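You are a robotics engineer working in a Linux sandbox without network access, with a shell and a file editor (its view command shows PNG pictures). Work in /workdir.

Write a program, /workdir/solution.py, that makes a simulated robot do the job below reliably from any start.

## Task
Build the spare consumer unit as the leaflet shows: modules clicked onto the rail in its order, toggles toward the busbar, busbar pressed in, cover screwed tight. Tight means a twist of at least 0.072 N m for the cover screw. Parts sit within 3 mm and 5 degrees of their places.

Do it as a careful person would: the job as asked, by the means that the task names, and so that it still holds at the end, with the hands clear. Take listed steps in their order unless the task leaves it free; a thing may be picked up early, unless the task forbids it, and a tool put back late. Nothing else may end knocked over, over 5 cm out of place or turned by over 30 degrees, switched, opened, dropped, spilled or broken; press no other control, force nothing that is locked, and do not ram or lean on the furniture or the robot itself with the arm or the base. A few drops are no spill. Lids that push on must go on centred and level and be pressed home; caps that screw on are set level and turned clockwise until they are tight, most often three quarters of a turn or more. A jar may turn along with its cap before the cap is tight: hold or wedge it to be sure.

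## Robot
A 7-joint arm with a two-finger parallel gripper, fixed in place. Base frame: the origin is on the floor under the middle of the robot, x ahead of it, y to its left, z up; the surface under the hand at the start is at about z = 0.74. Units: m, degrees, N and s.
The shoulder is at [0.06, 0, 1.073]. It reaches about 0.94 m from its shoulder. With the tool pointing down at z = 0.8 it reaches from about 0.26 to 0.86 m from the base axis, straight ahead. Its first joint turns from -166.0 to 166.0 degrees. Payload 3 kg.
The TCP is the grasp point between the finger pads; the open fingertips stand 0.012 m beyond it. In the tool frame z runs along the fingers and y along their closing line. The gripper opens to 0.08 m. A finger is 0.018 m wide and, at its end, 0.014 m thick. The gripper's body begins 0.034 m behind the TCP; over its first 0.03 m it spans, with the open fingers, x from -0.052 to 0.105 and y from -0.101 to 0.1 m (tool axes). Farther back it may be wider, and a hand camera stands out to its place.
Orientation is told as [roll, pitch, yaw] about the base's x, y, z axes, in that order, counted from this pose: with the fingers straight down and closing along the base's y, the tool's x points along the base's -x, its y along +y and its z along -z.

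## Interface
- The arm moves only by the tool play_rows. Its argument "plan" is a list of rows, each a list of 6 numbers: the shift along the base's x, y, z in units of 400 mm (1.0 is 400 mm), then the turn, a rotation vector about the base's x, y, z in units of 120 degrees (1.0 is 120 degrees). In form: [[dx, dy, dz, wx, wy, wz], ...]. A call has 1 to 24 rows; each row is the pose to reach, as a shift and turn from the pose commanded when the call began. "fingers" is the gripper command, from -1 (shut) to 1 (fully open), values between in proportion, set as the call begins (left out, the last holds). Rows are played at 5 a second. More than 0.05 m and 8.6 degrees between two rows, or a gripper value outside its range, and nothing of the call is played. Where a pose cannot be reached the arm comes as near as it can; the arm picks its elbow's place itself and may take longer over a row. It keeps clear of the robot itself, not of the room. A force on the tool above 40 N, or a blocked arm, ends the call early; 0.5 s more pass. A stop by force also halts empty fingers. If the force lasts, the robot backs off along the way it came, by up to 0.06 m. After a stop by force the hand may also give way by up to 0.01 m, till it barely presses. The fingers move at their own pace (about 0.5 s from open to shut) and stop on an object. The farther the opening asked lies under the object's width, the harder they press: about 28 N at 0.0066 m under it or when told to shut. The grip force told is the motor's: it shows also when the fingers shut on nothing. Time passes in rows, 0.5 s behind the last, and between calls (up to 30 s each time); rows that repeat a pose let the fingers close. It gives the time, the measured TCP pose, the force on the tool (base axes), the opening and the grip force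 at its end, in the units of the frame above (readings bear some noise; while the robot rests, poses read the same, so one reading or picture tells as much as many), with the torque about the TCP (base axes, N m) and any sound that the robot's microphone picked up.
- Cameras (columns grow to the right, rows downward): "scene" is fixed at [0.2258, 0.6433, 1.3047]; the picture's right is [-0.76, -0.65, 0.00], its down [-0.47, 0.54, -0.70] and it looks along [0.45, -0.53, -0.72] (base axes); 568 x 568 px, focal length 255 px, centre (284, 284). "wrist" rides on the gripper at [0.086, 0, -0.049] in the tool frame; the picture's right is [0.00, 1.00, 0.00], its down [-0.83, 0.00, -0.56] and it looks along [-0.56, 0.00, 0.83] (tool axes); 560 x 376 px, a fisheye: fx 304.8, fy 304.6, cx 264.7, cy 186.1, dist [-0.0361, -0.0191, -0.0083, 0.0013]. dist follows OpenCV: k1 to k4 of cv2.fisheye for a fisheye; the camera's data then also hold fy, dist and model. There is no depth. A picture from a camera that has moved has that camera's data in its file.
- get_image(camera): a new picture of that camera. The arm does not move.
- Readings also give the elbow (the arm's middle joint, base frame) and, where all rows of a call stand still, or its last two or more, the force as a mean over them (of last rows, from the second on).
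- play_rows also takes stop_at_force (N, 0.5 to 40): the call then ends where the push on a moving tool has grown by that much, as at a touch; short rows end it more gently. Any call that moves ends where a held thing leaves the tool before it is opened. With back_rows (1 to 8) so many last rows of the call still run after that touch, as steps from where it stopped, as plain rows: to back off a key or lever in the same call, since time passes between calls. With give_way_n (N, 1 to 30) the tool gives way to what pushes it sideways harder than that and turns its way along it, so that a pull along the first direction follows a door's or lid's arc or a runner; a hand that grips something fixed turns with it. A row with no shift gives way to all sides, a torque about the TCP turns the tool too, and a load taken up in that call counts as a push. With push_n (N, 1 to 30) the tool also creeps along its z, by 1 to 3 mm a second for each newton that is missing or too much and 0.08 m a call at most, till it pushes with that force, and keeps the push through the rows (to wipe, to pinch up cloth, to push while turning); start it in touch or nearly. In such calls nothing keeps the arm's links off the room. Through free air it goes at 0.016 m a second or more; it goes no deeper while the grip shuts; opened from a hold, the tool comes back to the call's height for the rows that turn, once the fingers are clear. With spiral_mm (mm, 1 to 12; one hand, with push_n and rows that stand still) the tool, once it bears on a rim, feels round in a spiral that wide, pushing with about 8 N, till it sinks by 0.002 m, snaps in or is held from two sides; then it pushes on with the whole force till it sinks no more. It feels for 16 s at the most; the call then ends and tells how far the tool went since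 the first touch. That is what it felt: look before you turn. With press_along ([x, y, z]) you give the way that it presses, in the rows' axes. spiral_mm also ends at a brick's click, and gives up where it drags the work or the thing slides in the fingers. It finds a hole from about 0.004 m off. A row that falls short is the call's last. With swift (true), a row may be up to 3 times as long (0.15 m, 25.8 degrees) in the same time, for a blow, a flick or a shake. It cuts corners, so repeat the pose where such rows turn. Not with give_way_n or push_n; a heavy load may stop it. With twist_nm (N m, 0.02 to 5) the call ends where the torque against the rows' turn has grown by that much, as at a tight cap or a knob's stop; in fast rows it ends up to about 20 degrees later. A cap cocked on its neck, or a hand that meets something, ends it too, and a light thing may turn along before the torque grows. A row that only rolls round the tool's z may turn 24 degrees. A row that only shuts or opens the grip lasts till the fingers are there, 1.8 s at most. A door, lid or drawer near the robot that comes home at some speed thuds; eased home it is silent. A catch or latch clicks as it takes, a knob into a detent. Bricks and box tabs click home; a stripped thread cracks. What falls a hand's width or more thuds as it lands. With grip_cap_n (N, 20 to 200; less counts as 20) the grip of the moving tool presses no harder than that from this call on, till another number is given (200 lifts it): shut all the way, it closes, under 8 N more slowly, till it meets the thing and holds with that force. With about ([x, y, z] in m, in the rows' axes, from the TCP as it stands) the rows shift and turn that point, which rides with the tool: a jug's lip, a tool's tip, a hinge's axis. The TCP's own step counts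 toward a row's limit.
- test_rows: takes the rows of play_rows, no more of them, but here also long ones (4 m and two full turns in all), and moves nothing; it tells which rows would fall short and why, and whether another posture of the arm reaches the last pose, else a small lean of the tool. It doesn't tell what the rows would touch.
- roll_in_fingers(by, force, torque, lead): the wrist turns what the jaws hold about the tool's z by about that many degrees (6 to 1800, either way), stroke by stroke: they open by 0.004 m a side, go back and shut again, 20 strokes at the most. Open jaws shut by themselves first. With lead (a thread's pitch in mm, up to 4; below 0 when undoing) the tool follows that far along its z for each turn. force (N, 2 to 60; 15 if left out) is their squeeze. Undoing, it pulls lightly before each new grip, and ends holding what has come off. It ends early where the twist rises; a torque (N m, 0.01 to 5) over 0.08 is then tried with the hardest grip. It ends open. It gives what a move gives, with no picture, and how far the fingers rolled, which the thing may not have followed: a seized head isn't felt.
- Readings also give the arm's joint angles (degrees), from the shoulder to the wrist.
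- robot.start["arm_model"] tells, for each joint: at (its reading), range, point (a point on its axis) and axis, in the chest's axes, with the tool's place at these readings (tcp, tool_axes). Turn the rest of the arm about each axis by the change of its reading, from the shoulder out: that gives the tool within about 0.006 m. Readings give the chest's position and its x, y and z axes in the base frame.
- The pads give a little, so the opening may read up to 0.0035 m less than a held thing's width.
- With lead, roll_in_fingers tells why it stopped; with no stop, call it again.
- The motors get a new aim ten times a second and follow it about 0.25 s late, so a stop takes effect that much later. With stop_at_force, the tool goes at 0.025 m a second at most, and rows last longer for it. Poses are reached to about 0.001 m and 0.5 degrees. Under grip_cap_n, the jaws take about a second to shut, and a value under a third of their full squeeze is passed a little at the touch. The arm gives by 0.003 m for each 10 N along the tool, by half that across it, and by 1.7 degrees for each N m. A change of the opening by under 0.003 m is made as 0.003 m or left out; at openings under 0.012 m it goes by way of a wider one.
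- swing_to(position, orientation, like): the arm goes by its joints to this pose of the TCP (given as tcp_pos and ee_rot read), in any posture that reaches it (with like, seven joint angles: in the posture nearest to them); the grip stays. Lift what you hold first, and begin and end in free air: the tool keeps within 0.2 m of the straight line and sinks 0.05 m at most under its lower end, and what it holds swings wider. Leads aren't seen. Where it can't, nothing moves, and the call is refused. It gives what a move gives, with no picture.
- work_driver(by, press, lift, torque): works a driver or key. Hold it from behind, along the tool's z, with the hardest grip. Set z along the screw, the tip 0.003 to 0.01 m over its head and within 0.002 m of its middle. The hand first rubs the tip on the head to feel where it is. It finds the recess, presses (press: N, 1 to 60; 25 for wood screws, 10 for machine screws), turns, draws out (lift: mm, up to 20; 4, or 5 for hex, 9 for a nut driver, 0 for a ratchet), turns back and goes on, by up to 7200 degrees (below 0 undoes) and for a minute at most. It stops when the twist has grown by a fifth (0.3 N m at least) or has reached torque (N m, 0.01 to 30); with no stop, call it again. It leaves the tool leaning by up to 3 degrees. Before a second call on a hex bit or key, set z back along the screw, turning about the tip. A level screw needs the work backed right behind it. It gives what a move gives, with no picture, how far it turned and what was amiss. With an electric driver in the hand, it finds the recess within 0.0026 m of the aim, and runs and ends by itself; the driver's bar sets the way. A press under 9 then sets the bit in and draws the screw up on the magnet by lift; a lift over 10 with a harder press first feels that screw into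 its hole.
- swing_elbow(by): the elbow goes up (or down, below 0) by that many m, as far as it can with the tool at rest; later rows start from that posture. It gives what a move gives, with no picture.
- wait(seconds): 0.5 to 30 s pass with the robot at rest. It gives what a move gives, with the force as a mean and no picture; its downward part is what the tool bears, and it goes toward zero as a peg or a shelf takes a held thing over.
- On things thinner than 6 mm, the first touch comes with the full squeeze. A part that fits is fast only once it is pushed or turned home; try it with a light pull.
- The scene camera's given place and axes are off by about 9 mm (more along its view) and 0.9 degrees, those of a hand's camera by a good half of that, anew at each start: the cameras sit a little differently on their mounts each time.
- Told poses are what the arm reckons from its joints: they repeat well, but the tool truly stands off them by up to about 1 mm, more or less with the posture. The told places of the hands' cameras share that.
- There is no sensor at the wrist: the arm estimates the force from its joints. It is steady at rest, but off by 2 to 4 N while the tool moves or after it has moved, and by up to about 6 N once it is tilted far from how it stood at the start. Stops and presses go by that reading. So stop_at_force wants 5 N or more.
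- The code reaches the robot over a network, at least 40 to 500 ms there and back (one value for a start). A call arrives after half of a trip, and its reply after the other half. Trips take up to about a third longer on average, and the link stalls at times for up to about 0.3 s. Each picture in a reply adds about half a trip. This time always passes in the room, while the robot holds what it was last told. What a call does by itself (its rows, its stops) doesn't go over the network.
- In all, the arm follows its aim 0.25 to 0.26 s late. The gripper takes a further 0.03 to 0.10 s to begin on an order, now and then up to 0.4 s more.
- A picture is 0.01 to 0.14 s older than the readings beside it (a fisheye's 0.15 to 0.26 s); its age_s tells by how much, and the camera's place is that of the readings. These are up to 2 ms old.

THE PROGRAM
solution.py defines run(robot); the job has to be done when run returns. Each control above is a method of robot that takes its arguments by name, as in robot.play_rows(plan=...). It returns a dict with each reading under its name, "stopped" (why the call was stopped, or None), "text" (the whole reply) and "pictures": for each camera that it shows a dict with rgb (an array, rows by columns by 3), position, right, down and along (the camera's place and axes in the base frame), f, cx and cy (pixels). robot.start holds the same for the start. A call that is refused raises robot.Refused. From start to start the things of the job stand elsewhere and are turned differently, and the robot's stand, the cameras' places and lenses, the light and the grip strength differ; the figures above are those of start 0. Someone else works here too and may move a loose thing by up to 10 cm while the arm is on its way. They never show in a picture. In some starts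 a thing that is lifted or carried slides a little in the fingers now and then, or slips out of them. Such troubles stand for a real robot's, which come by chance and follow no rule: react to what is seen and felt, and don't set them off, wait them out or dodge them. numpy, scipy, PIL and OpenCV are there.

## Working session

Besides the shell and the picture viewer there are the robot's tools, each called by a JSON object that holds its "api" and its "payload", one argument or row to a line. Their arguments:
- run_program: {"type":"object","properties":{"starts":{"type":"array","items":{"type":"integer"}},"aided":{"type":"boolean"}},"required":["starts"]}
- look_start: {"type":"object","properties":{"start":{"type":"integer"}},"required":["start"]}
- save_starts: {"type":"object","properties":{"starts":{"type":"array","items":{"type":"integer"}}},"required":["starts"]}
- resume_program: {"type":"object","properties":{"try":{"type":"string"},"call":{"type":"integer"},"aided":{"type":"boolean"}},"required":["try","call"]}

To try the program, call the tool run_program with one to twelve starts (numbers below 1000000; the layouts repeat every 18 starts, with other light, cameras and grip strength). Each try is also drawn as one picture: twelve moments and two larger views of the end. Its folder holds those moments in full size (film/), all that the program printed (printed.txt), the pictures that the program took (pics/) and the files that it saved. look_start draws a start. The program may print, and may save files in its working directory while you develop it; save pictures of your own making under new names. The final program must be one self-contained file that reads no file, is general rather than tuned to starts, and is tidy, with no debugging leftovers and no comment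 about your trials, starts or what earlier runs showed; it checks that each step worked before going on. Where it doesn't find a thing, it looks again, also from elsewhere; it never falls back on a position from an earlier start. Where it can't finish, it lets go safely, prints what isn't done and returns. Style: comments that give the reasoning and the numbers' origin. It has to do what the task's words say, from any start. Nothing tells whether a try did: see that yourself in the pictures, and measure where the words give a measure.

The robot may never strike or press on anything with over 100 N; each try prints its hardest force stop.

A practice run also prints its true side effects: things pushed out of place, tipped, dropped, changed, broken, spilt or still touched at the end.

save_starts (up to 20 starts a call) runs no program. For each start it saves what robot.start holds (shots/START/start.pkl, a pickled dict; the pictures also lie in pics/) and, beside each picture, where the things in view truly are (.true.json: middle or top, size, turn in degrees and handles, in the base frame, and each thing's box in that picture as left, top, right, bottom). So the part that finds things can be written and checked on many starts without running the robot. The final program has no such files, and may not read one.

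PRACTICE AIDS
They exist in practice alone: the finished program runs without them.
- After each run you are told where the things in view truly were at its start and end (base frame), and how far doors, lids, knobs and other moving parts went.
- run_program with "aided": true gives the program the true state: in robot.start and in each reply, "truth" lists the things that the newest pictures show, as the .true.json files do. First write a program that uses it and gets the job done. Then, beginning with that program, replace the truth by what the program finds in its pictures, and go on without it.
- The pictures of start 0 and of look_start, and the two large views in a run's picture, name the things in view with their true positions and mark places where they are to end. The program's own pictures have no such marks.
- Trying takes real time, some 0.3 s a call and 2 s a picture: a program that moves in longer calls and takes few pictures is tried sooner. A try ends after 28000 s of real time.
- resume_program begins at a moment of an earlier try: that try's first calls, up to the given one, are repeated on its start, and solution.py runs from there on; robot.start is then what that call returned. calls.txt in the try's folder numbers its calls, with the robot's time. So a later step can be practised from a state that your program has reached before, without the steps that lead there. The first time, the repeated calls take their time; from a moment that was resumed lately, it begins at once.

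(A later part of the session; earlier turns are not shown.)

```bash
cd /workdir; cat src/f_bench.py
```

```text
# ---------------------------------------------------------------------------- the bench

# The leaflet's row from right to left, which is also the order of its steps: name, units
# of width, and the paints of nose and toggle.
ROW = [("main switch", 2, "white", "red"), ("safety switch", 2, "grey", "black"),
       ("green breaker", 1, "green", "black"), ("red breaker", 1, "red", "black"),
       *[("blue breaker", 1, "blue", "black")] * 2, *[("yellow breaker", 1, "yellow", "black")] * 2,
       ("blank module", 1, "black", None)]

# Views that cover the board and the bench beside it, from sides that see between the
# modules: x and y of the target, distance, heading and dip.
SURVEY = [(-0.08, -0.36, 0.3, 0, 80), (-0.1, -0.18, 0.3, 0, 85), (-0.12, 0, 0.28, 0, 85),
          (-0.1, 0.16, 0.28, 0, 85), (-0.04, 0.3, 0.3, 0, 80), (-0.02, 0.38, 0.3, 40, 70),
          (0.03, 0.27, 0.27, 90, 65), (-0.16, 0.05, 0.25, 90, 70), (-0.16, -0.2, 0.25, -70, 70),
          (0.1, -0.3, 0.25, -70, 80), (0.16, -0.07, 0.35, 0, 50)]


class Bench:
    """What is known of the things on the bench, and the looking that finds it out."""

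    def __init__(self, arm):
        self.arm, self.mount = arm, Mount()
        picture = arm.robot.start["pictures"]["wrist"]
        self.camera = inverse(arm.pose) @ View(picture, arm.pose, arm.opening, self.mount).told
        self.base, self.board = Thing("base", BASE), Thing("board", BOARD)
        self.leaflet = Thing("leaflet", LEAFLET)
        self.modules, edge = [], -5.5 * PITCH
        for name, units, nose, toggle in ROW:
            shape = module_shape(units, nose, toggle)
            self.modules.append(Part(name, shape, shift(0, edge + units * PITCH / 2, SEAT), module_grips(shape)))
            edge += units * PITCH
        self.busbar = Part("busbar", BUSBAR, shift(-0.0355, PITCH / 2, 0.0418), busbar_grips(), spins=(0, 180))
        self.cover = Part("cover", COVER, shift(z=POST_TOP - 0.0337), cover_grips())
        # A screw is let go with its tip 5 mm into the cover.
        self.screws = [Part("cover screw", SCREW, shift(0, side * POST_Y, PLATE + 0.013), screw_grips(), range(0, 360, 15))
                       for side in BOTH]
        self.driver = Part("screwdriver", DRIVER, pose(CORNER + 0.012 * Y) @ turn(X, -57), driver_grips(), (0, 180))
        # Large and coloured things first: each that is found rules out guesses for the rest.
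        self.loose = [self.cover, self.driver, *self.modules[2:8], *self.modules[:2], self.modules[8], self.busbar]
        self.held, self.in_hand = None, None

    def things(self, *but):
        """All that has a known place outside the hand."""
        return [t for t in (self.base, self.board, self.leaflet, *self.loose, *self.screws)
                if t.pose is not None and t is not self.held and t not in but]

    @property
    def frame(self):
        return self.board.pose if self.board.pose is not None else self.base.pose

    @property
    def heading(self):
        return bearing(self.frame[:3, 0])

    def ground(self):
        """What a screw may lie on."""
        return Relief([self.board] + [self.cover] * self.cover.mounted, self.frame)

    def at(self, x=0.0, y=0.0, z=0.0):
        """A point of the board frame."""
        return carry(self.frame, (x, y, z))

    def cloud(self):
        """Points on all that rides on the tool."""
        load = [carry(self.in_hand, self.held.shape.skin[::2])] if self.held else []
        return np.vstack([HAND, fingers(self.arm.opening), *load])

    def travel(self, goal):
        """Goes to a pose by the lowest route that is clear and within reach. Low, because
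        a thing that slips from the fingers should not fall far."""
        arm = self.arm
        if self.frame is None:
            return arm.move(*arm.route(goal, 0), step=0.045)
        relief, cloud = Relief(self.things(), self.frame), self.cloud()
        # What has not been found yet may stand as high as a module on its end.
        lowest = 0.12 if any(part.pose is None for part in self.loose) else 0.06
        # Only a goal near the gap in the last joint's range may be reached from either side.
        ways = (False, True)[:1 + (abs(arm.joints.roll_for(goal) - arm.joints.limits[6].mean()) > 150)]
        if abs(arm.reply["joint angles"][2]) > 50:  # the elbow has swung out
            arm.lift_elbow()
        for other_way, height in itertools.product(ways, lowest + np.array([0, 3, 6, 9, 13, 18, 25]) / 100):
            route = arm.route(goal, self.frame[2, 3] + height, other_way)
            across = [route[0]] + [m for a, b in zip(route, route[1:-1]) for m in arm.line(a, b, 0.02)]
            if relief.clearance(across, cloud, 8).min() > 0.012 and arm.reaches(route):
                return arm.move(*route, step=0.03 if self.held else 0.045)
        raise NoWay("the arm has no clear way there")

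    def snap(self):
        picture = self.arm.listen(self.arm.robot.get_image(camera="wrist"))["pictures"]["wrist"]
        return View(picture, self.arm.pose, self.arm.opening, self.mount)

    def tool_to_see(self, target, distance, yaw, dip):
        """The tool's pose from which the camera looks at the target along a heading,
        dipped by so many degrees under the horizontal."""
        own_dip = np.degrees(np.arcsin(self.camera[2, 2]))
        tool = tool_pose((0, 0, 0), yaw, dip - own_dip)
        camera = tool @ self.camera
        return pose(target - distance * camera[:3, 2] - camera[:3, 3]) @ tool

    def look(self, target, distance, yaw, dip, unhidden=False):
        """A picture from as near to the asked side as the arm has room and reaches with ease,
        and if so asked, from where nothing hides the target."""
        wishes = sorted(itertools.product((0, -15, 15, -30, 30, -50, 50, -75, 75, -110, 110, -145, 145),
                                          (0, -8, -16, -24, -32), (0, 30, 70)),
                        key=lambda w: abs(w[0]) + 2 * abs(w[1]) + w[2])
        tools = np.array([self.tool_to_see(target, distance + far * MM, yaw + a, max(40, dip + b))
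                          for a, b, far in wishes])
        if self.frame is None:
            ease = self.arm.joints.solve(tools)[1]
        else:
            relief = Relief(self.things(), self.frame)
            ease = np.where(relief.clearance(tools, self.cloud(), 15) > 0.015,
                            arm_ease(self.arm.joints, relief, tools), -1)
        if unhidden:
            sight = Relief(self.things(*self.screws), self.frame).clearance(
                tools @ self.camera, np.outer(np.arange(0.02, distance - 0.012, 0.003), Z), 4)
            ease = np.where(sight > 0, ease, np.minimum(ease, 2))
        for _ in range(4):
            best = np.argmax(np.minimum(ease, 10))
            if ease[best] < 2:
                break
            try:
                self.travel(tools[best])
                return self.snap()
            except NoWay:
                ease[[abs(a - wishes[best][0]) < 25 for a, _, _ in wishes]] = -1
        raise NoWay("the arm has no room to look")

    def find_board(self):
        """Looks down from high up, first where the hand stands and then further round."""
        ahead = bearing(self.arm.pose[:3, 3])
        for swing in (0, 35, -35, -70, 70, -105, 105):
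            azimuth = np.clip(ahead + swing, -120, 120)
            base = find_base(self.look(carry(turn(Z, azimuth), (0.6, 0, 0.75)), 0.42, azimuth, 72))
            if base:
                self.base.pose = base.pose
                return
        raise Trouble("the unit's base is nowhere to be seen")

    def calibrate(self):
        """The base is fixed, so views of it from all round tell both where it is and how
        the camera sits: turning the hand shows the offset across the tool, tilting it the
        offset along the tool. Each view differs little enough from the last to be matched."""
        sightings = []
        for yaw, dip, distance in ((0, 80, 0.27), (0, 48, 0.24), (45, 66, 0.24), (90, 56, 0.22),
                                   (100, 88, 0.24), (150, 80, 0.25), (-60, 60, 0.24)):
            view = self.look(self.at(z=0.02), distance, self.heading + yaw, dip)
            # First the base alone is laid into the new picture; its edges found there
            # are then within the joint fit's reach.
            seen = self.base.placed(self.frame)
            slide(seen, [view], (), grid(0.012, 0.001, *view.pose[:3, :2].T))
            fit([seen], [view], reaches=(5, 4, 3, 2, 1.5))
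            sightings.append((view, inverse(view.pose) @ seen.pose))
            self._solve_mount(sightings)
        views = [view for view, _ in sightings]
        if fit([self.base], views, reaches=(2, 1.5, 1.5), give=LEVEL, mount=self.mount) < 0.5:
            raise Trouble("the pictures of the base don't agree")
        # The base's lit faces tell how the camera renders white.
        whites = np.vstack([view.sample(view.rgb, view.project(points[paints == "white"]))
                            for view in views for points, paints in [view.faces(self.base, ())]])
        whites = whites[whites.max(1) < 248]
        self.mount.white = np.median(whites / whites[:, 1:2], 0) * np.percentile(whites[:, 1], 80)
        return views

    def _solve_mount(self, sightings):
        corners = np.array(list(itertools.product(*zip(BASE.low, BASE.high))))

        def misses(x):
            self.mount.error = x[:6]
            self.base.pose = pose(x[6:9]) @ turn(Z, x[9])
            apart = [carry(view.pose @ seen, corners) - carry(self.frame, corners) for view, seen in sightings]
            return np.r_[np.ravel(apart) / MM, x[:6] / MOUNT_SPREAD]

        start = np.r_[self.mount.error, self.frame[:3, 3], self.heading]
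        misses(least_squares(misses, start, loss="soft_l1", x_scale="jac").x)

    def survey(self):
        return [self.look(self.at(x, y), distance, self.heading + yaw, dip) for x, y, distance, yaw, dip in SURVEY]

    def get_to_know(self):
        """Finds the board, calibrates the camera and finds all that lies about."""
        self.board.pose = None
        self.find_board()
        close = self.calibrate()
        self.board.pose = self.base.pose
        views = self.survey()
        # The long board fixes the heading better than the base alone can.
        fit([self.base, self.board], close + views, reaches=(5, 4, 3, 2, 1.5, 1.5), give=LEVEL, mount=self.mount)
        self.leaflet.pose = find_leaflet(views, self.things(self.leaflet), self.frame)[1]
        self.seek(views, (-0.28, 0.2, -0.52, 0.52))
        self.seek_screws(views + close, (-0.24, 0.16, -0.52, 0.52), self.screws)

    def align(self, view):
        """The base slides when it is pushed with 12 N, and the arm's reckoning is off by up to
        1 mm with its posture. So each part is aimed at the unit as its last picture shows it."""
        shown = self.cover if self.cover.mounted else self.base
        others = self.things(shown) + ([self.held.placed(view.tool @ self.in_hand)] if self.held else [])
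        for reach in (0, 0.015, 0.11):
            trial = shown.placed(shown.pose)
            slide(trial, [view], others, grid(reach, max(MM, reach / 50)))
            if fit([trial], [view], others, (4, 3, 2, 1.5), RESTING) > 0.5:
                break
        else:
            raise Trouble("the unit isn't where it was")
        moved = trial.pose @ inverse(shown.pose)
        for thing in self.things():
            if thing is self.base or getattr(thing, "mounted", False):
                thing.pose = moved @ thing.pose

    def examine(self, point):
        """Looks from near at a point where a screw may lie: (merit, pose, views). Two views
        will do for one that clearly lies flat; which way up a leaning one is takes more."""
        merit, where, views = 0.0, None, []
        for yaw, dip in ((0, 82), (75, 62), (-75, 62), (130, 70)):
            try:
                views.append(self.look(point, 0.14, bearing(point) + yaw, dip, unhidden=True))
            except NoWay:
                continue
            merit, where = CloseUps(views, point, self.ground()).screw()
            plain = abs(where[2, 2] - SCREW.rests[0][2, 2]) < 0.01 or where[2, 2] > 0.99
            if merit < min(0.6, 0.25 + 0.15 * len(views)) or len(views) > 1 and merit > 0.75 and plain:
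                break
        return merit, where, views

    def seek_screws(self, views, area, screws):
        """Tries to find, by what these views show, those of the screws that have no known place."""
        for speck in find_specks(views, self.things(), self.ground(), area):
            missing = [screw for screw in screws if screw.pose is None]
            if missing and all(np.linalg.norm(s.middle - speck) > 0.015 for s in self.screws if s.pose is not None):
                merit, where, _ = self.examine(speck)
                if merit > missing[0].least_merit:
                    missing[0].pose = where

    def measure(self, part, views):
        """Measures a part anew that is about where it was; tells whether it is there."""
        if part.shape is SCREW:
            merit, where = CloseUps(views, part.middle, self.ground()).screw()
        else:
            trial = part.placed(part.pose)
            merit, where = measure(trial, views, self.things(part), self.frame), trial.pose
        if merit > part.least_merit:
            part.pose = min(part.spun(where), key=lambda m: gap(m, part.pose)[1])
        return merit > part.least_merit

    def seek(self, views, area):
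        """Tries to find in these views whatever has no known place."""
        plan = Plan(views, self.frame, area, 0.003)
        for part in self.loose:
            if part.pose is None:
                merit, where = find(part, plan, self.things())
                if merit > part.least_merit:
                    # The cover is to go on the way round that it lies.
                    backward = part is self.cover and where[:3, 0] @ self.frame[:3, 0] < 0
                    part.pose = where @ turn(Z, 180 * backward)

    def review(self, views):
        """Checks the loose things that the views show well; gives those that are gone."""
        gone = []
        for part in self.loose:
            if part.pose is None or part.mounted or part is self.held:
                continue
            others = self.things(part)
            points = carry(part.pose, part.shape.skin[::3])
            if max(view.sees(points, others).mean() for view in views) > 0.7:
                trial = part.placed(part.pose)
                if measure(trial, views, others, self.frame) < part.least_merit:
                    gone.append(part)
                elif gap(trial.pose, part.pose)[0] > 2 * MM:
                    part.pose = trial.pose
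        return gone

    def search(self, part, last_seen):
        """Looks for a part that isn't where it was: round that spot first, then everywhere."""
        part.pose = None
        x, y, _ = carry(inverse(self.frame), last_seen)
        for attempt in range(3):
            if attempt == 0:
                area = (x - 0.17, x + 0.17, y - 0.17, y + 0.17)
                views = [self.look(self.at(x + dx, y + dy), 0.28, self.heading + yaw, 78) for dx, dy, yaw in
                         ((-0.05, 0, 0), (0, -0.06, -60), (0.04, 0, 0), (0, 0.06, 70))]
            else:
                area = (-0.26, 0.3, -0.61, 0.61)
                views = self.survey() + [self.look(self.at(dx, 0.48 * side), 0.3, self.heading + 50 * side * attempt, 70)
                                         for side in BOTH for dx in (-0.12, 0.08)]
            for other in self.review(views):
                other.pose = None
            self.seek(views, area)
            if part.shape is SCREW:
                self.seek_screws(views, area, [part])
            if part.pose is not None:
                return
        raise Trouble(f"the {part.name} is nowhere to be seen")

    def locate(self, part):
        """Makes sure of a part and its neighbours in fresh views, which it gives."""
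        for _ in range(3):
            if part.pose is None:
                self.search(part, self.at())
            views = [self.look(part.middle, 0.23, bearing(part.middle), 72)]
            gone = self.review(views)
            if part.shape is SCREW and not gone:
                merit, where, views = self.examine(part.middle)
                if merit > part.least_merit:
                    part.pose = where
                else:
                    gone = [part]
            if not gone:
                return views
            for missed in gone:
                if missed.pose is not None:
                    self.search(missed, missed.middle)
        raise Trouble(f"the things round the {part.name} are unclear")
```

```bash
cd /workdir; cat src/e_plan.py
```

```text
# ---------------------------------------------------------------------------- room for the hand

class Relief:
    """The height of the highest thing over each square mm of the board frame. What is
    clear of it can also come straight down to there and leave straight up."""

    CORNER, SIZE = np.array([-0.4, -0.75]), np.array([900, 1500])

    def __init__(self, things, frame):
        self.frame = frame
        heights = np.full(self.SIZE, BENCH, np.float32)
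        boxes = [carry(inverse(frame) @ thing.pose, list(itertools.product(*hull)))
                 for thing in things for hull in thing.shape.hulls]
        for corners in sorted(boxes, key=lambda c: c[:, 2].max()):
            footprint = cv2.convexHull(np.int32((corners[:, :2] - self.CORNER)[:, ::-1] / MM * 16))
            cv2.fillConvexPoly(heights, footprint, float(corners[:, 2].max()), shift=4)
        self.widened = {0: heights}

    def widen(self, margin):
        if margin not in self.widened:
            self.widened[margin] = cv2.dilate(self.widened[0], disc(2 * margin + 1))
        return self.widened[margin]

    def under(self, points, margin=0):
        """The greatest height within a margin (mm) of each point of the board frame."""
        cells = np.clip((points[..., :2] - self.CORNER) / MM + 0.5, 0, self.SIZE - 1).astype(np.int32)
        return self.widen(margin)[cells[..., 0], cells[..., 1]]

    def clearance(self, poses, points, margin):
        """For each pose: how high over all things a cloud of points stays that rides on it."""
        local = np.float32(inverse(self.frame) @ np.reshape(poses, (-1, 4, 4)))
        spots = np.float32(points) @ local[:, :3, :3].transpose(0, 2, 1) + local[:, None, :3, 3]
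        return (spots[..., 2] - self.under(spots, margin)).min(1)


def swept(profile, ys, step):
    """Points round a profile in the tool's x and z, at each of the ys (mm)."""
    profile = np.array(profile, float)
    ring = np.vstack([np.linspace(a, b, int(np.ceil(np.linalg.norm(b - a) / step)), endpoint=False)
                      for a, b in zip(profile, np.roll(profile, -1, 0))])
    return np.array([(x, y, z) for x, z in ring for y in ys]) * MM


# The hand, from the task's figures: its tapered body, the camera's cube on its stalk, the
# box on the other side, and the wrist.
FINGERTIP = 12.3 * MM
HAND = np.vstack([
    swept([(-24, -34), (24, -34), (32, -70), (32, -104), (-32, -104), (-32, -70)], np.linspace(-101, 101, 27), 9),
    swept([(70, -52), (84, -43), (100, -52), (107, -64), (100, -85), (30, -105), (30, -85)], np.linspace(-21, 21, 6), 9),
    swept([(-53, -45), (-28, -45), (-28, -104), (-53, -104)], np.linspace(-21, 21, 6), 9),
    swept([(-48, -104), (48, -104), (55, -260), (-55, -260)], np.linspace(-45, 45, 7), 16)])
FINGER = np.vstack([swept([(-9, 12.3), (9, 12.3), (9, -6), (-9, -6)], np.linspace(0, 14, 6), 3),
                    swept([(-10.5, -6), (10.5, -6), (10.5, -20), (-10.5, -20)], (0, 7, 14, 17, 20), 4),
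                    swept([(-10.5, -20), (10.5, -20), (10.5, -36), (-10.5, -36)], (5, 12, 19, 23, 27), 4)])
# The forearm and the joints behind the wrist are taken as a row of balls.
BALL = 0.075 * unit(np.array(list(itertools.product((-1, -0.5, 0, 0.5, 1), (-1, -0.5, 0, 0.5, 1), (-1, -0.2)))))


def fingers(opening):
    one = FINGER + opening / 2 * Y
    return np.vstack([one, one * (1, -1, 1)])


def arm_ease(joints, relief, tools):
    """Joints.solve's ease, but -1 also where the forearm would meet something."""
    angles, ease = joints.solve(tools)
    points = carry(inverse(relief.frame), joints.forward(np.radians(angles))[2])
    elbow, wrist = points[:, 3], points[:, 5]
    balls = np.stack([wrist + (elbow - wrist) * part for part in (0, 0.2, 0.4)], 1)[:, :, None] + BALL
    return np.where((balls[..., 2] > relief.under(balls, 15)).all((1, 2)), ease, -1.0)


# ---------------------------------------------------------------------------- grips

# tool: the tool's pose in the part's frame; room: how far each finger stands off before it
# shuts; cost: how much less sure the grip is than the part's best one; mounts: whether the
# part can be put in its place with it; rough: whether it may turn any way in the pads.
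Grip = collections.namedtuple("Grip", "tool width room cost mounts rough", defaults=[False])


def both_ways(at, down, closing, width, room, cost, mounts=False):
    """The two grips with the TCP at a point and the fingers along down (mm)."""
    return [Grip(pose(np.array(at) * MM, np.column_stack([np.cross(y, down), y, down])),
                 width * MM, room * MM, cost, mounts) for y in (closing, -closing)]


def sin_cos(degrees):
    return np.sin(np.radians(degrees)), np.cos(np.radians(degrees))


def module_grips(shape):
    """A module is longer than the jaws open, so it is mostly taken by the ends of its nose.
    Leaning fingers turn a lying module upright, or reach a far one."""
    half = float(shape.high[1] / MM)
    grips = []
    for lean in (0, 12, 24, 35, 45, 55, 65, 75, 90):
        s, c = sin_cos(lean)
        height = 44.1 + 2 + 12.3 * c + 9 * s  # the finger's lowest corner clears the shoulder
        insets = [0] * (lean < 50) + [half] * (lean > 20) + [half - 8] * (lean > 20 and half > 12)
        for side, inset in itertools.product(BOTH if lean else (1,), insets):
            # The fingers are wider than a module, so they keep 2 mm away from its neighbour.
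            grips += both_ways((0, -side * inset + 2 * (lean < 20), height), (0, side * s, -c), X, 44.8, 6,
                               0.3 * (inset == half), mounts=lean < 20)
    for lean in (0, -20, 20, -35, 35, -50, 50):  # by the nose's sides, to move it only
        s, c = sin_cos(lean)
        grips += both_ways((0, 0, 56), (s, 0, -c), Y, 2 * half, 5, 0.3)
    for side, lean in itertools.product(BOTH, (0, -20, 20)):  # lying, from notch to nose
        s, c = sin_cos(lean)
        grips += both_ways((4, -side * (half - 1), 36.6), (s, side * c, 0), Z, 62.8, 5, 0.5)
    return grips


def busbar_grips():
    """By the ends of its tab. The fingers' end faces just clear the bar, and when they lean,
    the ground that it lies on; a lean of about 45 degrees brings it from lying to upright."""
    grips = []
    for lean, side in itertools.product((0, 15, 35, 40, 45, 50, 65, 78, 90), BOTH):
        s, c = sin_cos(lean)
        x = 3.5 - 9 * c if lean > 20 else 0
        z = 17.3 + (9 * s if x - 9 * c > -4.2 else (x + 4.2) * s / c)
        grips += both_ways((side * (x - 12.3 * s), 0, z + 12.3 * c), (side * s, 0, -c), Y, 27.8, 6, 0, mounts=lean < 55)
    # Lying, from its back to its prongs' tips, to move it only.
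    for side, lean, y in itertools.product(BOTH, (0, -30, 30), (0, -27, 27, -45, 45)):
        s, c = sin_cos(lean)
        width = 16.8 if y else 25.8
        grips += both_ways((side * (3.5 - 12.3 * c - 9 * abs(s)), y - 12.3 * s, width / 2), (side * c, s, 0), Z,
                           width, 5, 1 + abs(y) / 40 + abs(lean) / 10)
    return grips


def cover_grips():
    return [grip for side, lean in itertools.product(BOTH, (0, -15, 15)) for s, c in [sin_cos(lean)]
            for grip in both_ways((46 * side, 0, 40.2 + 12.3 * c + 9 * abs(s)), (0, s, -c), X, 11.4, 8,
                                  abs(lean) / 10, mounts=True)]


def screw_grips():
    """By the head, which comes 2.5 mm inside the fingers' ends and as far inside their
    corners, so that leaning fingers reach it on the ground. Leaning by 50 degrees there, the
    most that the hand allows, they have to lean by 31 degrees to hold it upright."""
    grips = both_ways((0, 0, 8.8), -Z, X, 8.4, 4, 0, mounts=True)
    for lean, x in itertools.product((31, 41, 56, 81, 106, 130, 155), (-6.2, 0, 6.2)):
        s, c = sin_cos(lean)
        grips += both_ways((0, x * c + 9.8 * s, -2 - x * s + 9.8 * c), (0, -s, -c), X, 8.4, 4,
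                           0.5 * (lean > 31), mounts=lean < 45)
    return grips


def driver_grips():
    """By the handle, so near to its butt that this can swing in between the fingers; by the
    handle's neck to move it only."""
    return [grip for lean, z in (*itertools.product((57, 72, 87), [178]), *itertools.product((60, 87, 115), [135]))
            for s, c in [sin_cos(lean)] for room in (6, 3)
            for grip in both_ways((0, s, z + c), (0, -s, -c), X, 32.5 if z > 160 else 28.5, room,
                                  (room < 6) + (z < 160), mounts=lean == 57)]


class Part(Thing):
    """A loose thing with its grips and its place in the unit (base's frame). It is the same
    again when turned about its z by any of spins."""

    def __init__(self, name, shape, place, grips, spins=(0,)):
        super().__init__(name, shape)
        self.place, self.grips, self.spins = place, grips, spins
        self.home = None  # where it lay when it was first taken
        self.mounted, self.tight, self.failures = False, False, collections.Counter()
        # True edge fits have merits from 0.35 up, false ones up to 0.1; the driver's shape is
        # rough. A screw's silhouette gives 0.7 or more, a stain on the bench up to 0.55.
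        self.least_merit = 0.62 if shape is SCREW else 0.12 if shape is DRIVER else 0.2

    def spun(self, where):
        return [where @ turn(Z, spin) for spin in self.spins]


Move = collections.namedtuple("Move", "part start grip goal final cost")


class Planner:
    """Finds the cheapest way to bring a part to its place, by one grip or by way of
    free places on the bench where it is put down and taken anew."""

    def __init__(self, joints, part, others, frame):
        self.joints, self.part, self.frame = joints, part, frame
        self.relief = Relief(others, frame)

    def costs(self, poses, grips=None):
        """For each of the part's poses and each grip: its cost, or infinity."""
        relief, grips = self.relief, grips or self.part.grips
        tools = np.reshape(poses, (-1, 1, 4, 4)) @ np.array([grip.tool for grip in grips])
        tilt = np.degrees(np.arccos(np.clip(-tools[..., 2, 2], -1, 1)))
        costs = np.where((tilt < 76) & (np.abs(tools[..., 2, 1]) < 0.4), (tilt / 50) ** 2, np.inf)
        for k, grip in enumerate(grips):
            tips = fingers(grip.width + 2 * grip.room)
            # Cloud, margin beside it (mm) and under it, and the cost of having less.
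            for cloud, beside, below, cost in ((tips, 1, 0.2 * MM, np.inf), (HAND, 5, 1.5 * MM, np.inf),
                                               (tips, 5, 0, 1), (HAND, 15, 6 * MM, 1)):
                live = np.flatnonzero(np.isfinite(costs[:, k]))
                costs[live, k] += np.where(relief.clearance(tools[live, k], cloud, beside) > below, 0, cost)
            costs[:, k] += grip.cost + 2 * self.part.failures[id(grip)]
        live = np.isfinite(costs)
        if live.any():
            parts = np.array_split(tools[live], 1 + live.sum() // 1000)
            ease = np.concatenate([arm_ease(self.joints, relief, part) for part in parts])
            costs[live] += np.where(ease > 4, np.maximum(0, 20 - ease) ** 2 / 50, np.inf)
        return costs

    def free_places(self, keep_off=None, rests=None):
        """Resting poses on the roomiest flat spots of board and bench that the arm reaches
        well, away from a point that is to be cleared."""
        relief, shape = self.relief, self.part.shape
        spots = grid(0.6, 0.01)
        x0, x1, y0, y1 = BENCH_TOP
        inside = np.minimum.reduce([spots[:, 0] - x0, x1 - spots[:, 0], spots[:, 1] - y0, y1 - spots[:, 1]])
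        reach = np.linalg.norm((carry(self.frame, spots) - self.joints.points[0])[:, :2], axis=1)
        spots = spots[(inside > 0.05) & (reach > 0.33) & (reach < 0.74)]
        if keep_off is not None:
            spots = spots[np.linalg.norm((carry(self.frame, spots) - keep_off)[:, :2], axis=1) > 0.17]
        spots[:, 2] = ground_under(carry(self.frame, spots), self.frame)
        # Roomy is far from the things that stand high, and from any step.
        cells = np.int32((spots[:, :2] - relief.CORNER) / MM).T
        heights = relief.widen(0)
        to_high, to_step = (cv2.distanceTransform(np.uint8(free), cv2.DIST_L2, 3)[cells[0], cells[1]] for free in
                            (heights < 25 * MM, relief.widen(1) == heights))
        roominess = np.where(to_step > 14, np.minimum(to_high, 130) + 2 * np.minimum(to_step, 50), -1)
        places = []
        for _ in range(16):
            best = roominess.argmax()
            if roominess[best] < 0:
                break
            roominess[np.linalg.norm(spots - spots[best], axis=1) < 0.06] = -1
            for rotation, yaw in itertools.product(rests or shape.rests, range(0, 360, 30)):
                place = pose(spots[best]) @ turn(Z, yaw) @ lowered(shape, rotation)
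                points = carry(place, shape.skin[::2])
                level = spots[best, 2]
                if relief.under(points, 5).max() < level + MM and relief.under(points).min() > level - MM \
                        and points[:, 0].min() > x0 + 0.01 and np.abs(points[:, 1]).max() < y1 - 0.01:
                    places.append(self.frame @ place)
        return places

    def first_move(self, goals, stops=()):
        """The first move of the cheapest way to one of the goals, or None; without goals, it
        ends on one of the stops. Each putting down costs 3, each metre carried to it 2."""
        part = self.part
        starts, places = part.spun(part.pose), [*goals, *stops]
        taking = self.costs(starts)
        if not places or not np.isfinite(taking).any():
            return None
        costs = self.costs(places)
        costs[:len(goals), [not grip.mounts for grip in part.grips]] = np.inf
        away = np.array([np.linalg.norm(place[:3, 3] - starts[0][:3, 3]) for place in places])
        left = np.r_[np.zeros(len(goals)), np.full(len(stops), np.inf)]
        for _ in range(3):
            by_grip = (costs + left[:, None]).min(0)
            left = np.minimum(left, (costs + by_grip).min(1) + 3 + 2 * away)
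        if not goals:  # where it is easily taken again
            left = costs.min(1) + 2 * away
        total = taking.min(0) + costs + left[:, None]
        place, grip = np.unravel_index(total.argmin(), total.shape)
        if np.isfinite(total.min()):
            return Move(part, starts[taking[:, grip].argmin()], part.grips[grip], places[place],
                        bool(place < len(goals)), total.min())
        return None

    def pinch(self):
        """For a screw in a tight spot: a move to a free place with any pose of the hand that
        gets its head between the pads, however it then turns in them. Or None."""
        part, relief = self.part, self.relief
        tips, head = fingers(25 * MM), carry(part.pose, -2 * MM * Z)
        ground = self.frame[2, 3] + ground_under(carry(part.pose, SCREW_RINGS), self.frame).min()
        tools, costs = [], []
        for yaw, pitch, roll in itertools.product(range(0, 360, 10), (*range(-12, 13, 3), -20, 20, -30, 30), (0, -5, 5, -10, 10)):
            tool = self.frame @ tool_pose((0, 0, 0), yaw, pitch) @ turn(X, roll)
            sunk = (tips @ tool[2, :3]).min()
            skew = abs(tool[:3, 1] @ part.pose[:3, 2])  # best held across or end to end
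            for x in (0, -3, 3, -6, 6):
                at = part.middle + x * MM * tool[:3, 0]
                tools.append(pose(at + (ground + 0.5 * MM - sunk - at[2]) / tool[2, 2] * tool[:3, 2], tool[:3, :3]))
                x, _, z = np.abs(carry(inverse(tools[-1]), head)) / MM
                costs.append(3 * skew * np.sqrt(1 - skew ** 2) + abs(pitch) / 30 + abs(roll) / 10
                             + max(0, x - 5) / 2 + max(0, z - 10) if x < 10 and z < 12 else np.inf)
        tools, costs = np.array(tools), np.array(costs)
        for cloud, beside, below, cost in ((tips, 1, 0.2 * MM, np.inf), (HAND, 1, MM, np.inf), (tips, 3, 0, 1),
                                           (HAND, 3, 2 * MM, 2), (HAND, 6, 3 * MM, 1), (HAND, 12, 6 * MM, 1)):
            live = np.flatnonzero(np.isfinite(costs))
            for some in np.array_split(live, 1 + len(live) // 500):
                costs[some] += np.where(relief.clearance(tools[some], cloud, beside) > below, 0, cost)
        best = np.argsort(costs)[:300]
        costs = costs[best] + np.where(arm_ease(self.joints, relief, tools[best]) > 4, 0, np.inf)
        if not np.isfinite(costs.min()):
            return None
        grip = Grip(inverse(part.pose) @ tools[best[costs.argmin()]], 19 * MM, 3 * MM, 0, False, rough=True)
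        as_it_lies = pose(rotation=(inverse(self.frame) @ part.pose)[:3, :3])
        places = [shift(z=2 * MM) @ place for place in self.free_places(rests=[as_it_lies])]
        putting = self.costs(places, [grip])[:, 0] + [4 * gap(place, part.pose)[0] for place in places]
        return Move(part, part.pose, grip, places[putting.argmin()], False, costs.min())


def next_move(joints, part, goals, things, frame):
    """The next move that brings a part nearer to its goals: of the part itself, or else
    of one of the fewest loose neighbours without which there is room to take it."""
    def planner(mover, gone=()):
        return Planner(joints, mover, [t for t in things if t is not mover and t not in gone], frame)

    def best(planner):
        direct = planner.first_move(goals)
        if direct and direct.cost < 3.5:  # no way by a stop costs less
            return direct
        move = planner.first_move(goals, planner.free_places(None if goals else part.middle))
        return move or (planner.pinch() if part.shape is SCREW else None)

    move = best(planner(part))
    if move:
        return move
    near = sorted((t for t in things if t is not part and isinstance(t, Part) and not t.mounted),
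                  key=lambda t: t.shape.distance(carry(inverse(t.pose), [part.middle]))[0])[:5]
    for gone in itertools.chain(*(itertools.combinations(near, count) for count in (1, 2, 3, 4))):
        if best(planner(part, gone)):
            for mover in map(planner, gone):
                move = mover.first_move((), mover.free_places(part.middle))
                if move:
                    return move
    raise Trouble(f"there is no way to take the {part.name}")
```

```bash
cd /workdir; cat src/b_arm.py; sed -n 215,337p src/d_find.py
```

```text
# ---------------------------------------------------------------------------- the arm

def read_pose(reply):
    rotation = Rotation.from_euler("xyz", reply["ee_rot"], degrees=True).as_matrix()
    return pose(reply["tcp_pos"], rotation) @ FINGERS_DOWN


class Joints:
    """The arm's kinematics from robot.start, to tell beforehand which poses it can reach."""

    def __init__(self, start):
        model = start["arm_model"]
        chest = pose(start["chest position"], np.transpose(start["chest axes"]))
        self.zero = np.radians(model["at"])
        self.axes = unit(np.array(model["axis"]) @ chest[:3, :3].T)
        self.points = carry(chest, model["point"])
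        self.tool = chest @ pose(model["tcp"], np.transpose(model["tool_axes"]))
        self.limits = np.array(model["range"], float)
        # The elbow is straight at 27 degrees, where the arm is singular; stay short of that.
        self.limits[3, 0] = 32
        self.limits[2] = (-100, 100)  # the elbow stays up

    def forward(self, angles):
        """For rows of joint angles (radians): the tool's poses, the joints' axes and points."""
        frame = np.tile(np.eye(4), (len(angles), 1, 1))
        axes, points = [], []
        for axis, point, angle in zip(self.axes, self.points, (angles - self.zero).T):
            axes.append(frame[:, :3, :3] @ axis)
            points.append(frame[:, :3, :3] @ point + frame[:, :3, 3])
            step = np.tile(np.eye(4), (len(angles), 1, 1))
            step[:, :3, :3] = Rotation.from_rotvec(angle[:, None] * axis).as_matrix()
            step[:, :3, 3] = point - step[:, :3, :3] @ point
            frame = frame @ step
        return frame @ self.tool, np.stack(axes, 1), np.stack(points, 1)

    def roll_for(self, goal):
        """The last joint's angle if the arm stood in one upright plane (degrees)."""
        middle = self.limits[6].mean()
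        return middle + wrap(bearing(goal[:3, 3] - self.points[0]) - tool_yaw(goal) - middle)

    def solve(self, goals):
        """Elbow-up postures (degrees) for tool poses, and each one's ease: the degrees that
        are left to the nearest joint limit, or -1 where the pose is out of reach."""
        goals = np.array(goals).reshape(-1, 4, 4)
        angles, ease = self._solve(goals, 0, np.array([1, 1, 0.1, 1, 1, 1, 1]))
        ease = np.minimum(ease, np.maximum(110 - np.abs(angles[:, 4]), 8))
        # Where the upright plane won't do, the arm swings its elbow out and bends or flips its
        # wrist. That works, but is never counted as easy.
        for swung in ((0, 0, 0, 0, 0, -50, 0), *((-80 * s, 20, 80 * s, 40, -115 * s, 0, 80 * s) for s in BOTH)):
            hard = np.flatnonzero(ease < 8)
            if len(hard):
                other, other_ease = self._solve(goals[hard], swung, np.ones(7))
                other_ease = np.minimum(other_ease, 8)
                better = other_ease > ease[hard]
                angles[hard[better]], ease[hard[better]] = other[better], other_ease[better]
        return angles, ease

    def _solve(self, goals, swung, freedom):
        q = np.radians(np.add(swung, [[bearing(g[:3, 3] - self.points[0]), 30, 0, 100, 0, 50, self.roll_for(g)]
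                                      for g in goals]))
        low, high = np.radians(self.limits).T
        for _ in range(25):
            tools, axes, points = self.forward(q)
            twist = Rotation.from_matrix(goals[:, :3, :3] @ tools[:, :3, :3].transpose(0, 2, 1))
            miss = np.hstack([goals[:, :3, 3] - tools[:, :3, 3], 0.3 * twist.as_rotvec()])
            jacobian = np.concatenate([np.cross(axes, tools[:, None, :3, 3] - points), 0.3 * axes], 2)
            jacobian *= freedom[:, None]
            gram = jacobian.transpose(0, 2, 1) @ jacobian + 3e-4 * np.eye(6)
            step = (jacobian @ np.linalg.solve(gram, miss[..., None]))[..., 0] * freedom
            q = np.clip(q + step / np.maximum(1, np.abs(step).max(1, keepdims=True) / 0.4), low, high)
        ease = np.degrees(np.minimum(q - low, high - q).min(1))
        return np.degrees(q), np.where(np.linalg.norm(miss, axis=1) < 1.5 * MM, ease, -1.0)


class Arm:
    """Moves in straight lines. Rows count from the commanded pose, which the robot doesn't
    tell: aim keeps track of it, and is set anew from the reading wherever nothing pushes."""

    def __init__(self, robot):
        self.robot = robot
        self.joints = Joints(robot.start)
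        self.heard = collections.Counter()
        self._note(robot.start)
        self.aim = self.pose

    def _note(self, reply):
        self.reply = reply
        self.pose = read_pose(reply)
        self.opening = reply["gripper_width"]
        self.force = np.array(reply.get("mean force", reply["force"]), float)
        self.listen(reply)
        return reply

    def listen(self, reply):
        self.heard.update({sound: str(reply.get("heard", "")).count(sound) for sound in ("snap", "pop")})
        return reply

    @property
    def catches(self):
        """How many push fits hold: each snaps as it takes and pops as it lets go."""
        return self.heard["snap"] - self.heard["pop"]

    def _send(self, control, **arguments):
        try:
            return self._note(getattr(self.robot, control)(**arguments))
        except self.robot.Refused as refusal:
            raise NoWay(str(refusal)) from refusal

    def lift_elbow(self):
        self._send("swing_elbow", by=0.3)
        self.aim = self.pose

    def _rows(self, goals):
        rows, last = [], np.zeros(3)
        for goal in goals:  # a turn that has passed 180 degrees goes on the same way
            near = rotation_between(self.aim, goal)
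            last = min(near, near - 2 * np.pi * unit(near), key=lambda v: np.linalg.norm(v - last))
            rows.append([*((goal[:3, 3] - self.aim[:3, 3]) / 0.4), *(np.degrees(last) / 120)])
        return rows

    def reaches(self, goals):
        try:
            return "every row is in reach" in self.listen(self.robot.test_rows(plan=self._rows(goals)))["text"]
        except self.robot.Refused:
            return False

    def play(self, goals, **options):
        """Plays poses as rows; gives the reason if the robot stopped before the last."""
        for first in range(0, len(goals), 24):
            part = goals[first:first + 24]
            stopped = self._send("play_rows", plan=self._rows(part), **options)["stopped"]
            self.aim = self.pose if stopped else part[-1]
            if stopped:
                return stopped
        return None

    @staticmethod
    def line(start, goal, step, swing=8.0):
        metres, degrees = gap(start, goal)
        count = max(1, int(np.ceil(max(metres / step, degrees / swing))))
        return [blend(start, goal, (k + 1) / count) for k in range(count)]

    def move(self, *goals, step=0.04, swing=8.0, **options):
        """Through free air, by way of the given poses. Anything in the way is trouble."""
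        rows = []
        for goal in goals:
            rows += self.line(rows[-1] if rows else self.aim, goal, step, swing)
        stopped = self.play(rows + rows[-1:], **options)
        self.aim = self.pose
        metres, degrees = gap(self.pose, goals[-1])
        if stopped or metres > 5 * MM or degrees > 3:
            raise Trouble(stopped or f"the arm fell {metres / MM:.0f} mm and {degrees:.0f} degrees short")

    def settle(self, goal, **options):
        """A move, with what is left of the arm's 1 mm of tracking error taken out."""
        self.move(goal, **options)
        for _ in range(2):
            metres, degrees = gap(self.pose, goal)
            if metres > 0.35 * MM or degrees > 0.25:
                self.move(goal)

    def grip(self, opening):
        """Sets the fingers; a row that stands still lasts until they are there."""
        for _ in range(3):  # the jolt of meeting a fixed thing may halt them
            if not self.play([self.aim] * 2, fingers=float(np.clip(opening / 0.04 - 1, -1, 1))):
                break

    def route(self, goal, height, other_way=False):
        """Poses that lead up to a height, across, and down to the goal. The hand goes round
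        the robot, and turns the way that should keep its last joint inside its range."""
        start = self.aim
        a, b = (shift(z=max(0, height - m[2, 3])) @ m for m in (start, goal))
        azimuths = [bearing(m[:3, 3] - self.joints.points[0]) for m in (a, b)]
        spin = (azimuths[1] - azimuths[0]) - (self.joints.roll_for(b) - self.reply["joint angles"][6])
        spin += wrap(tool_yaw(b) - tool_yaw(a) - spin)
        spin -= 360 * np.sign(spin) * other_way
        unspun = pose(b[:3, 3], turn(Z, -spin)[:3, :3] @ b[:3, :3])
        count = max(1, int(np.ceil(max(abs(spin), abs(azimuths[1] - azimuths[0])) / 20)))
        across = []
        for part in np.arange(1, count + 1) / count:
            m = blend(a, unspun, part)
            radius = np.interp(part, (0, 1), [np.hypot(*p[:2, 3]) for p in (a, b)])
            at = (*(unit(m[:2, 3]) * max(np.hypot(*m[:2, 3]), min(radius, 0.5))), m[2, 3])
            across.append(pose(at, turn(Z, spin * part)[:3, :3] @ m[:3, :3]))
        return [a] + across + [goal]


            weigh(guess)
    return max(fits, key=lambda f: f[0])


def find_leaflet(views, others, frame):
    """The leaflet leans back on its stand behind the board; the hand has to keep off it."""
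    best = (0.0, None)
    views = best_views(Thing("leaflet", LEAFLET, frame @ shift(x=0.15) @ LEAFLET.rests[0]), views, others, 4)
    shifts = grid(1, 1 / 15, 0.04 * frame[:3, 0], 0.045 * frame[:3, 1])
    for yaw, y in itertools.product(range(-8, 9, 4), (-0.09, 0, 0.09)):
        leaflet = Thing("leaflet", LEAFLET, frame @ shift(0.145, y, BENCH) @ turn(Z, yaw) @ LEAFLET.rests[0])
        slide(leaflet, views, others, shifts)
        share = fit([leaflet], views, others, (10, 6, 4, 2, 1.5), RESTING)
        best = max(best, (share * colour_match(leaflet, views, others), leaflet.pose), key=lambda f: f[0])
    return best


def find_specks(views, things, ground, area):
    """Spots where a screw may lie, the likeliest first: small hollows in the pictures' tone."""
    cells = level_cells(area, 1.5 * MM)
    cells[..., 2] = ground.under(cells) + 4 * MM
    points, on_cover = carry(ground.frame, cells), cells[..., 2] > COVER_TOP
    total, weights = np.zeros((2, *cells.shape[:2]), np.float32)
    for view in views:
        seen = view.sees(points.reshape(-1, 3), things).reshape(total.shape)
        seen, pixels = cv2.erode(np.uint8(seen), disc(3)) > 0, view.project(points)
        tone = np.where(on_cover, *(view.sample(view.tone(on_white), pixels) for on_white in (True, False)))
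        tone = cv2.GaussianBlur(tone, (0, 0), 0.8)
        filled = cv2.dilate(np.where(seen, tone, np.float32(-9)), disc(11))
        filled = cv2.erode(np.where(seen, filled, np.float32(9)), disc(11))
        toward = view.pose[:3, 3] - points
        weight = seen * (0.25 * toward[..., 2] / (toward ** 2).sum(-1)) ** 2
        total += weight * np.sqrt(view.paint("steel", pixels) * np.clip((filled - tone) / 0.2, 0, 1))
        weights += weight
    merit = cv2.GaussianBlur((total / (weights + 0.15)) ** 2, (0, 0), 1.5)
    specks = []
    while merit.max() > 0.25 and len(specks) < 8:
        specks.append(points[np.unravel_index(merit.argmax(), merit.shape)])
        merit[np.linalg.norm(points - specks[-1], axis=2) < 0.015] = 0
    return specks



class CloseUps:
    """What a few pictures from near show round a point where a screw may lie. A screw's edges
    are lost among its glints, so its silhouette is matched to what stands out from the ground."""

    SIZE = 120  # pixels

    def __init__(self, views, point, relief):
        self.views, self.point, self.relief = views, point, relief
        self.corners = [np.round(view.project(point)) - self.SIZE // 2 for view in views]
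        pixels = np.stack(np.meshgrid(*[np.arange(self.SIZE)] * 2), -1)
        on_cover = relief.under(carry(inverse(relief.frame), point)) > COVER_TOP
        tones = [view.sample(view.tone(on_cover), pixels + corner) for view, corner in zip(views, self.corners)]
        self.patches = [np.clip((cv2.morphologyEx(tone, cv2.MORPH_CLOSE, disc(31)) - tone - 0.03) / 0.15, 0, 1)
                        for tone in tones]

    def silhouette(self, k, points):
        """The head's and the shank's outlines in view k, as blurred as the picture is."""
        fine = np.zeros((3 * self.SIZE,) * 2, np.uint8)
        for part in np.split(self.views[k].project(points) - self.corners[k], 2):
            cv2.fillConvexPoly(fine, cv2.convexHull(np.int32((3 * part + 1) * 16)), 255, shift=4)
        return cv2.GaussianBlur(cv2.resize(fine, None, fx=1 / 3, fy=1 / 3, interpolation=cv2.INTER_AREA) / np.float32(255), (0, 0), 1.2)

    def merit(self, where, first=0):
        """The silhouette's mean correlation with the pictures; what is sunk in a hole is hidden."""
        points = carry(inverse(self.relief.frame) @ where, SCREW_RINGS)
        if where[2, 2] > 0.99:
            points[:, 2] = np.maximum(points[:, 2], self.relief.under(points))
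        merits = []
        for k in range(len(self.views))[first:]:
            shown = self.silhouette(k, carry(self.relief.frame, points))
            near = cv2.dilate(np.uint8(shown > 0.01), disc(5)) > 0
            a, b = (m[near] - m[near].mean() for m in (shown, self.patches[k])) if near.any() else np.zeros((2, 1))
            merits.append(a @ b / np.sqrt((a @ a) * (b @ b + 0.02 * len(b)) + 1e-9))
        return float(np.mean(merits))

    def guess(self, rotations, heights):
        """The best of the rotations, with the screw's middle near the point at one of the heights."""
        spots = (self.point * (1, 1, 0) + grid(0.013, 0.0007) + np.outer(heights, Z)[:, None]).reshape(-1, 3)
        pixels = [view.project(spots) - corner for view, corner in zip(self.views, self.corners)]
        best = (-np.inf, None)
        for rotation in rotations:
            centred, total = rotation @ pose(-SCREW.middle), 0
            for k, view in enumerate(self.views):
                inside = self.silhouette(k, carry(centred, SCREW_RINGS) + self.point)
                kernel = inside - 0.5 * (cv2.dilate(inside, disc(7)) - inside)
                kernel = kernel[20:-20, 20:-20]
                total += view.sample(cv2.filter2D(self.patches[k] - 0.35, -1, kernel), pixels[k])
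            best = max(best, (total.max(), pose(spots[total.argmax()]) @ centred), key=lambda b: b[0])
        return best[1]

    def polish(self, where, free, first=0):
        """Moves a pose in those of its six ways that are free: (merit, pose)."""
        ways = np.diag([MM] * 3 + [0.1] * 3)[list(free)]

        def moved(x):
            return nudged(where, x @ ways, carry(where, SCREW.middle))

        result = minimize(lambda x: -self.merit(moved(x), first), np.zeros(len(ways)), method="Nelder-Mead",
                          options=dict(initial_simplex=np.eye(len(ways) + 1, len(ways), -1), xatol=0.05, fatol=0.002))
        return -result.fun, moved(result.x)

    def screw(self):
        """(merit, pose) of a screw that lies flat, leans on a step or stands in its block. A
        true one has a merit over 0.7. Its x axis is level."""
        frame = self.relief.frame
        levels = frame[2, 3] + np.unique(self.relief.under(carry(inverse(frame), self.point) + grid(0.014, 0.002)))
        yaws = [turn(Z, yaw) for yaw in range(0, 360, 12)]
        lying = carry(lowered(SCREW, SCREW.rests[0]), SCREW.middle)[2]
        fits = [self.polish(self.guess([yaw @ SCREW.rests[0] for yaw in yaws], levels + lying), (0, 1, 5))]
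        for tilts in ((20, 40, 60), (105, 125, 150)) if len(levels) > 1 else ():  # head up, tip up
            leaning = [yaw @ turn(X, tilt) for yaw in yaws[::2] for tilt in tilts]
            merit, where = self.polish(self.guess(leaning, np.arange(levels[0] + 0.004, levels[0] + 0.016, 0.0015)), range(6))
            fits.append((merit - 0.04, where))
        for x, y, _, z in BOARD.holes:
            if np.linalg.norm(carry(frame, (x, y, z)) - self.point) < 0.02:
                fits.append(self.polish(frame @ shift(x, y, z + 4 * MM), (0, 1)))
        merit, where = max(fits, key=lambda f: f[0])
        # The newest picture was taken in the posture that is to grip, and shares its error.
        where = self.polish(where, (0, 1), first=-1)[1]
        return merit, unrolled(where) if where[2, 2] < 0.99 else where
```

```bash
cd /workdir; ./lg 033_start29 400 1300 "sighting|  measure|    tip|find " | head -90
```

```text
[415s v86] gone ['busbar']
[429s v90] set_screw TROUBLE the things round the screw are unclear
[433s v90] freed
[436s v91] gone ['busbar']
[456s v96] gone ['busbar']
[475s v101] gone ['busbar']
[489s v105] set_screw TROUBLE the things round the screw are unclear
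[493s v105] freed
[496s v106] gone ['busbar']
[518s v112]   screw 1 0.9 (-175.6,39.3,3.7) yaw90.3
[523s v113]   screw 2 0.9 (-175.3,39.4,3.7) yaw90.9
[523s v113] move screw (-175.3,39.4,3.7) yaw90.9 (-174.6,39.4,14.6) y1 p0 -> (-160.0,-380.0,3.7) yaw-0.0 (-160.0,-380.7,14.6) y-90 p0 w8 cost 7.2 
[530s v114]   screw 3 0.88 (-175.5,39.4,3.7) yaw90.3
[535s v114]   feel False (-175.0,39.2,13.8) y0 p-0 F [0.7 0.7 0.7]
[538s v114]   lowered (-175.5,39.4,3.7) yaw90.3 (-175.2,39.4,13.8) y0 p-0
[541s v114] take True w 0.0076
[545s v115] inspect 0.7 slid 0.5 [0. 0. 0.] [0. 0. 0.]
[552s v115]   feel True (-159.8,-388.9,5.3) yaw-0.2 F [-1.4  0.9  1.5]
[560s v117]   screw 1 0.89 (-160.1,-380.9,3.7) yaw0.0
[565s v118]   screw 2 0.87 (-160.6,-381.1,3.7) yaw0.0
[565s v118] move screw (-160.6,-381.1,3.7) yaw0.0 (-160.6,-391.5,15.9) y-90 p50 -> (0.0,112.9,76.0) yaw-90.0 (10.4,112.9,88.2) y-180 p-31 w8 cost 1.4 FINAL
[572s v119]   screw 3 0.88 (-160.2,-381.1,3.7) yaw0.3
[576s v119]   feel False (-160.0,-391.5,21.2) y-90 p50 F [0.5 1.7 1.5]
[578s v119]   feel False (-159.8,-392.0,14.2) y-90 p50 F [0.  2.  7.2]
[581s v119]   lowered (-160.2,-381.1,3.7) yaw0.3 (-160.7,-391.5,16.0) y-90 p50
[584s v119] take True w 0.0078
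[595s v120] inspect 0.7 slid 0.5 [-0.  0.  0.] [0. 0. 0.]
[595s v120]   align (-0.8,-0.8,0.0) yaw0.4
[601s v120]   feel True (5.5,110.2,90.4) up[-0.01, -0.01, 1.0] yaw-89.8 F [1.3 1.2 2.1]
[612s v120]   feel True (-0.6,112.0,87.2) yaw-89.3 F [0.3 0.  1.5]
[633s v120]   feel True (-1.8,112.0,97.5) y-90 p-0 F [0.4 2.  2.2]
[633s v120]   touch 4.7
[634s v120] set_screw TROUBLE the screw doesn't stand in its hole
```

```bash
cd /workdir; ./lg 033_start29 0 430 "sighting|  measure|    tip" | grep -E "busbar|move|TROUBLE|DONE|gone|!" | head -50; ./lg 033_start29 594 640 "sighting|  measure"; cat runs/033_start29/printed.txt | tail -5
```

```text
[75s v19] find busbar 0.57 (-207.9,-103.5,1.5) up[-0.97, 0.13, -0.21] yaw-59.1
[151s v27] move cover (10.1,-288.0,25.7) yaw0.0 (56.1,-288.0,52.5) y90 p-0 -> (0.1,-0.1,61.0) yaw0.0 (46.1,-0.1,87.8) y90 p-0 w11 cost 0.0 FINAL
[192s v30] DONE mount_cover catches 0
[196s v31] gone ['busbar']
[211s v35] find busbar 0.78 (-208.4,-103.9,2.5) up[-0.99, 0.13, -0.11] yaw-59.2
[216s v36] gone ['busbar']
[230s v40] find busbar 0.78 (-208.4,-103.8,2.4) up[-0.98, 0.13, -0.12] yaw-59.2
[236s v41] gone ['busbar']
[250s v45] find busbar 0.77 (-208.5,-103.9,2.4) up[-0.99, 0.13, -0.11] yaw-59.1
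[250s v45] set_screw TROUBLE the things round the screw are unclear
[257s v46] gone ['busbar']
[271s v50] find busbar 0.8 (-208.3,-103.7,2.0) up[-0.98, 0.13, -0.12] yaw-59.2
[276s v51] gone ['busbar']
[291s v55] find busbar 0.78 (-208.4,-103.8,2.6) up[-0.98, 0.13, -0.13] yaw-59.2
[296s v56] gone ['busbar']
[310s v60] find busbar 0.78 (-208.5,-103.8,2.0) up[-0.99, 0.13, -0.11] yaw-59.2
[310s v60] set_screw TROUBLE the things round the screw are unclear
[317s v61] gone ['busbar']
[331s v65] find busbar 0.78 (-208.3,-103.8,2.2) up[-0.98, 0.12, -0.13] yaw-59.2
[336s v66] gone ['busbar']
[351s v70] find busbar 0.78 (-208.5,-103.8,2.4) up[-0.99, 0.13, -0.11] yaw-59.1
[356s v71] gone ['busbar']
[370s v75] find busbar 0.79 (-208.6,-103.9,2.7) up[-0.99, 0.13, -0.1] yaw-59.2
[370s v75] set_screw TROUBLE the things round the screw are unclear
[377s v76] gone ['busbar']
[391s v80] find busbar 0.74 (-208.2,-103.7,2.4) up[-0.98, 0.13, -0.15] yaw-59.2
[396s v81] gone ['busbar']
[410s v85] find busbar 0.78 (-208.7,-104.0,2.8) up[-0.99, 0.13, -0.07] yaw-59.2
[415s v86] gone ['busbar']
[429s v90] find busbar 0.77 (-208.4,-103.9,2.5) up[-0.98, 0.13, -0.12] yaw-59.3
[429s v90] set_screw TROUBLE the things round the screw are unclear
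[595s v120] inspect 0.7 slid 0.5 [-0.  0.  0.] [0. 0. 0.]
[595s v120]   align (-0.8,-0.8,0.0) yaw0.4
[601s v120]   feel True (5.5,110.2,90.4) up[-0.01, -0.01, 1.0] yaw-89.8 F [1.3 1.2 2.1]
[601s v120]     tip [  6.9 111.1  72.4] [1.3 1.2 2.1] 0.0078
[603s v120]     tip [ -0.4 112.8  72.2] [ 0.1 -1.2  4. ] 0.0078
[605s v120]     tip [  0.3 112.2  72.1] [0.4 1.1 2.8] 0.0078
[607s v120]     tip [ -0.6 112.8  72.2] [0.9 1.3 3.6] 0.0078
[609s v120]     tip [  0.6 112.9  71. ] [ 0.9 -0.1  0.5] 0.0078
[612s v120]   feel True (-0.6,112.0,87.2) yaw-89.3 F [0.3 0.  1.5]
[612s v120]     tip [  0.9 112.8  69.2] [0.3 0.  1.5] 0.0076
[633s v120]   feel True (-1.8,112.0,97.5) y-90 p-0 F [0.4 2.  2.2]
[633s v120]   touch 4.7
[634s v120] set_screw TROUBLE the screw doesn't stand in its hole
TROUBLE the screw doesn't stand in its hole
[0, 0] cpu 100 clock 633.9
```

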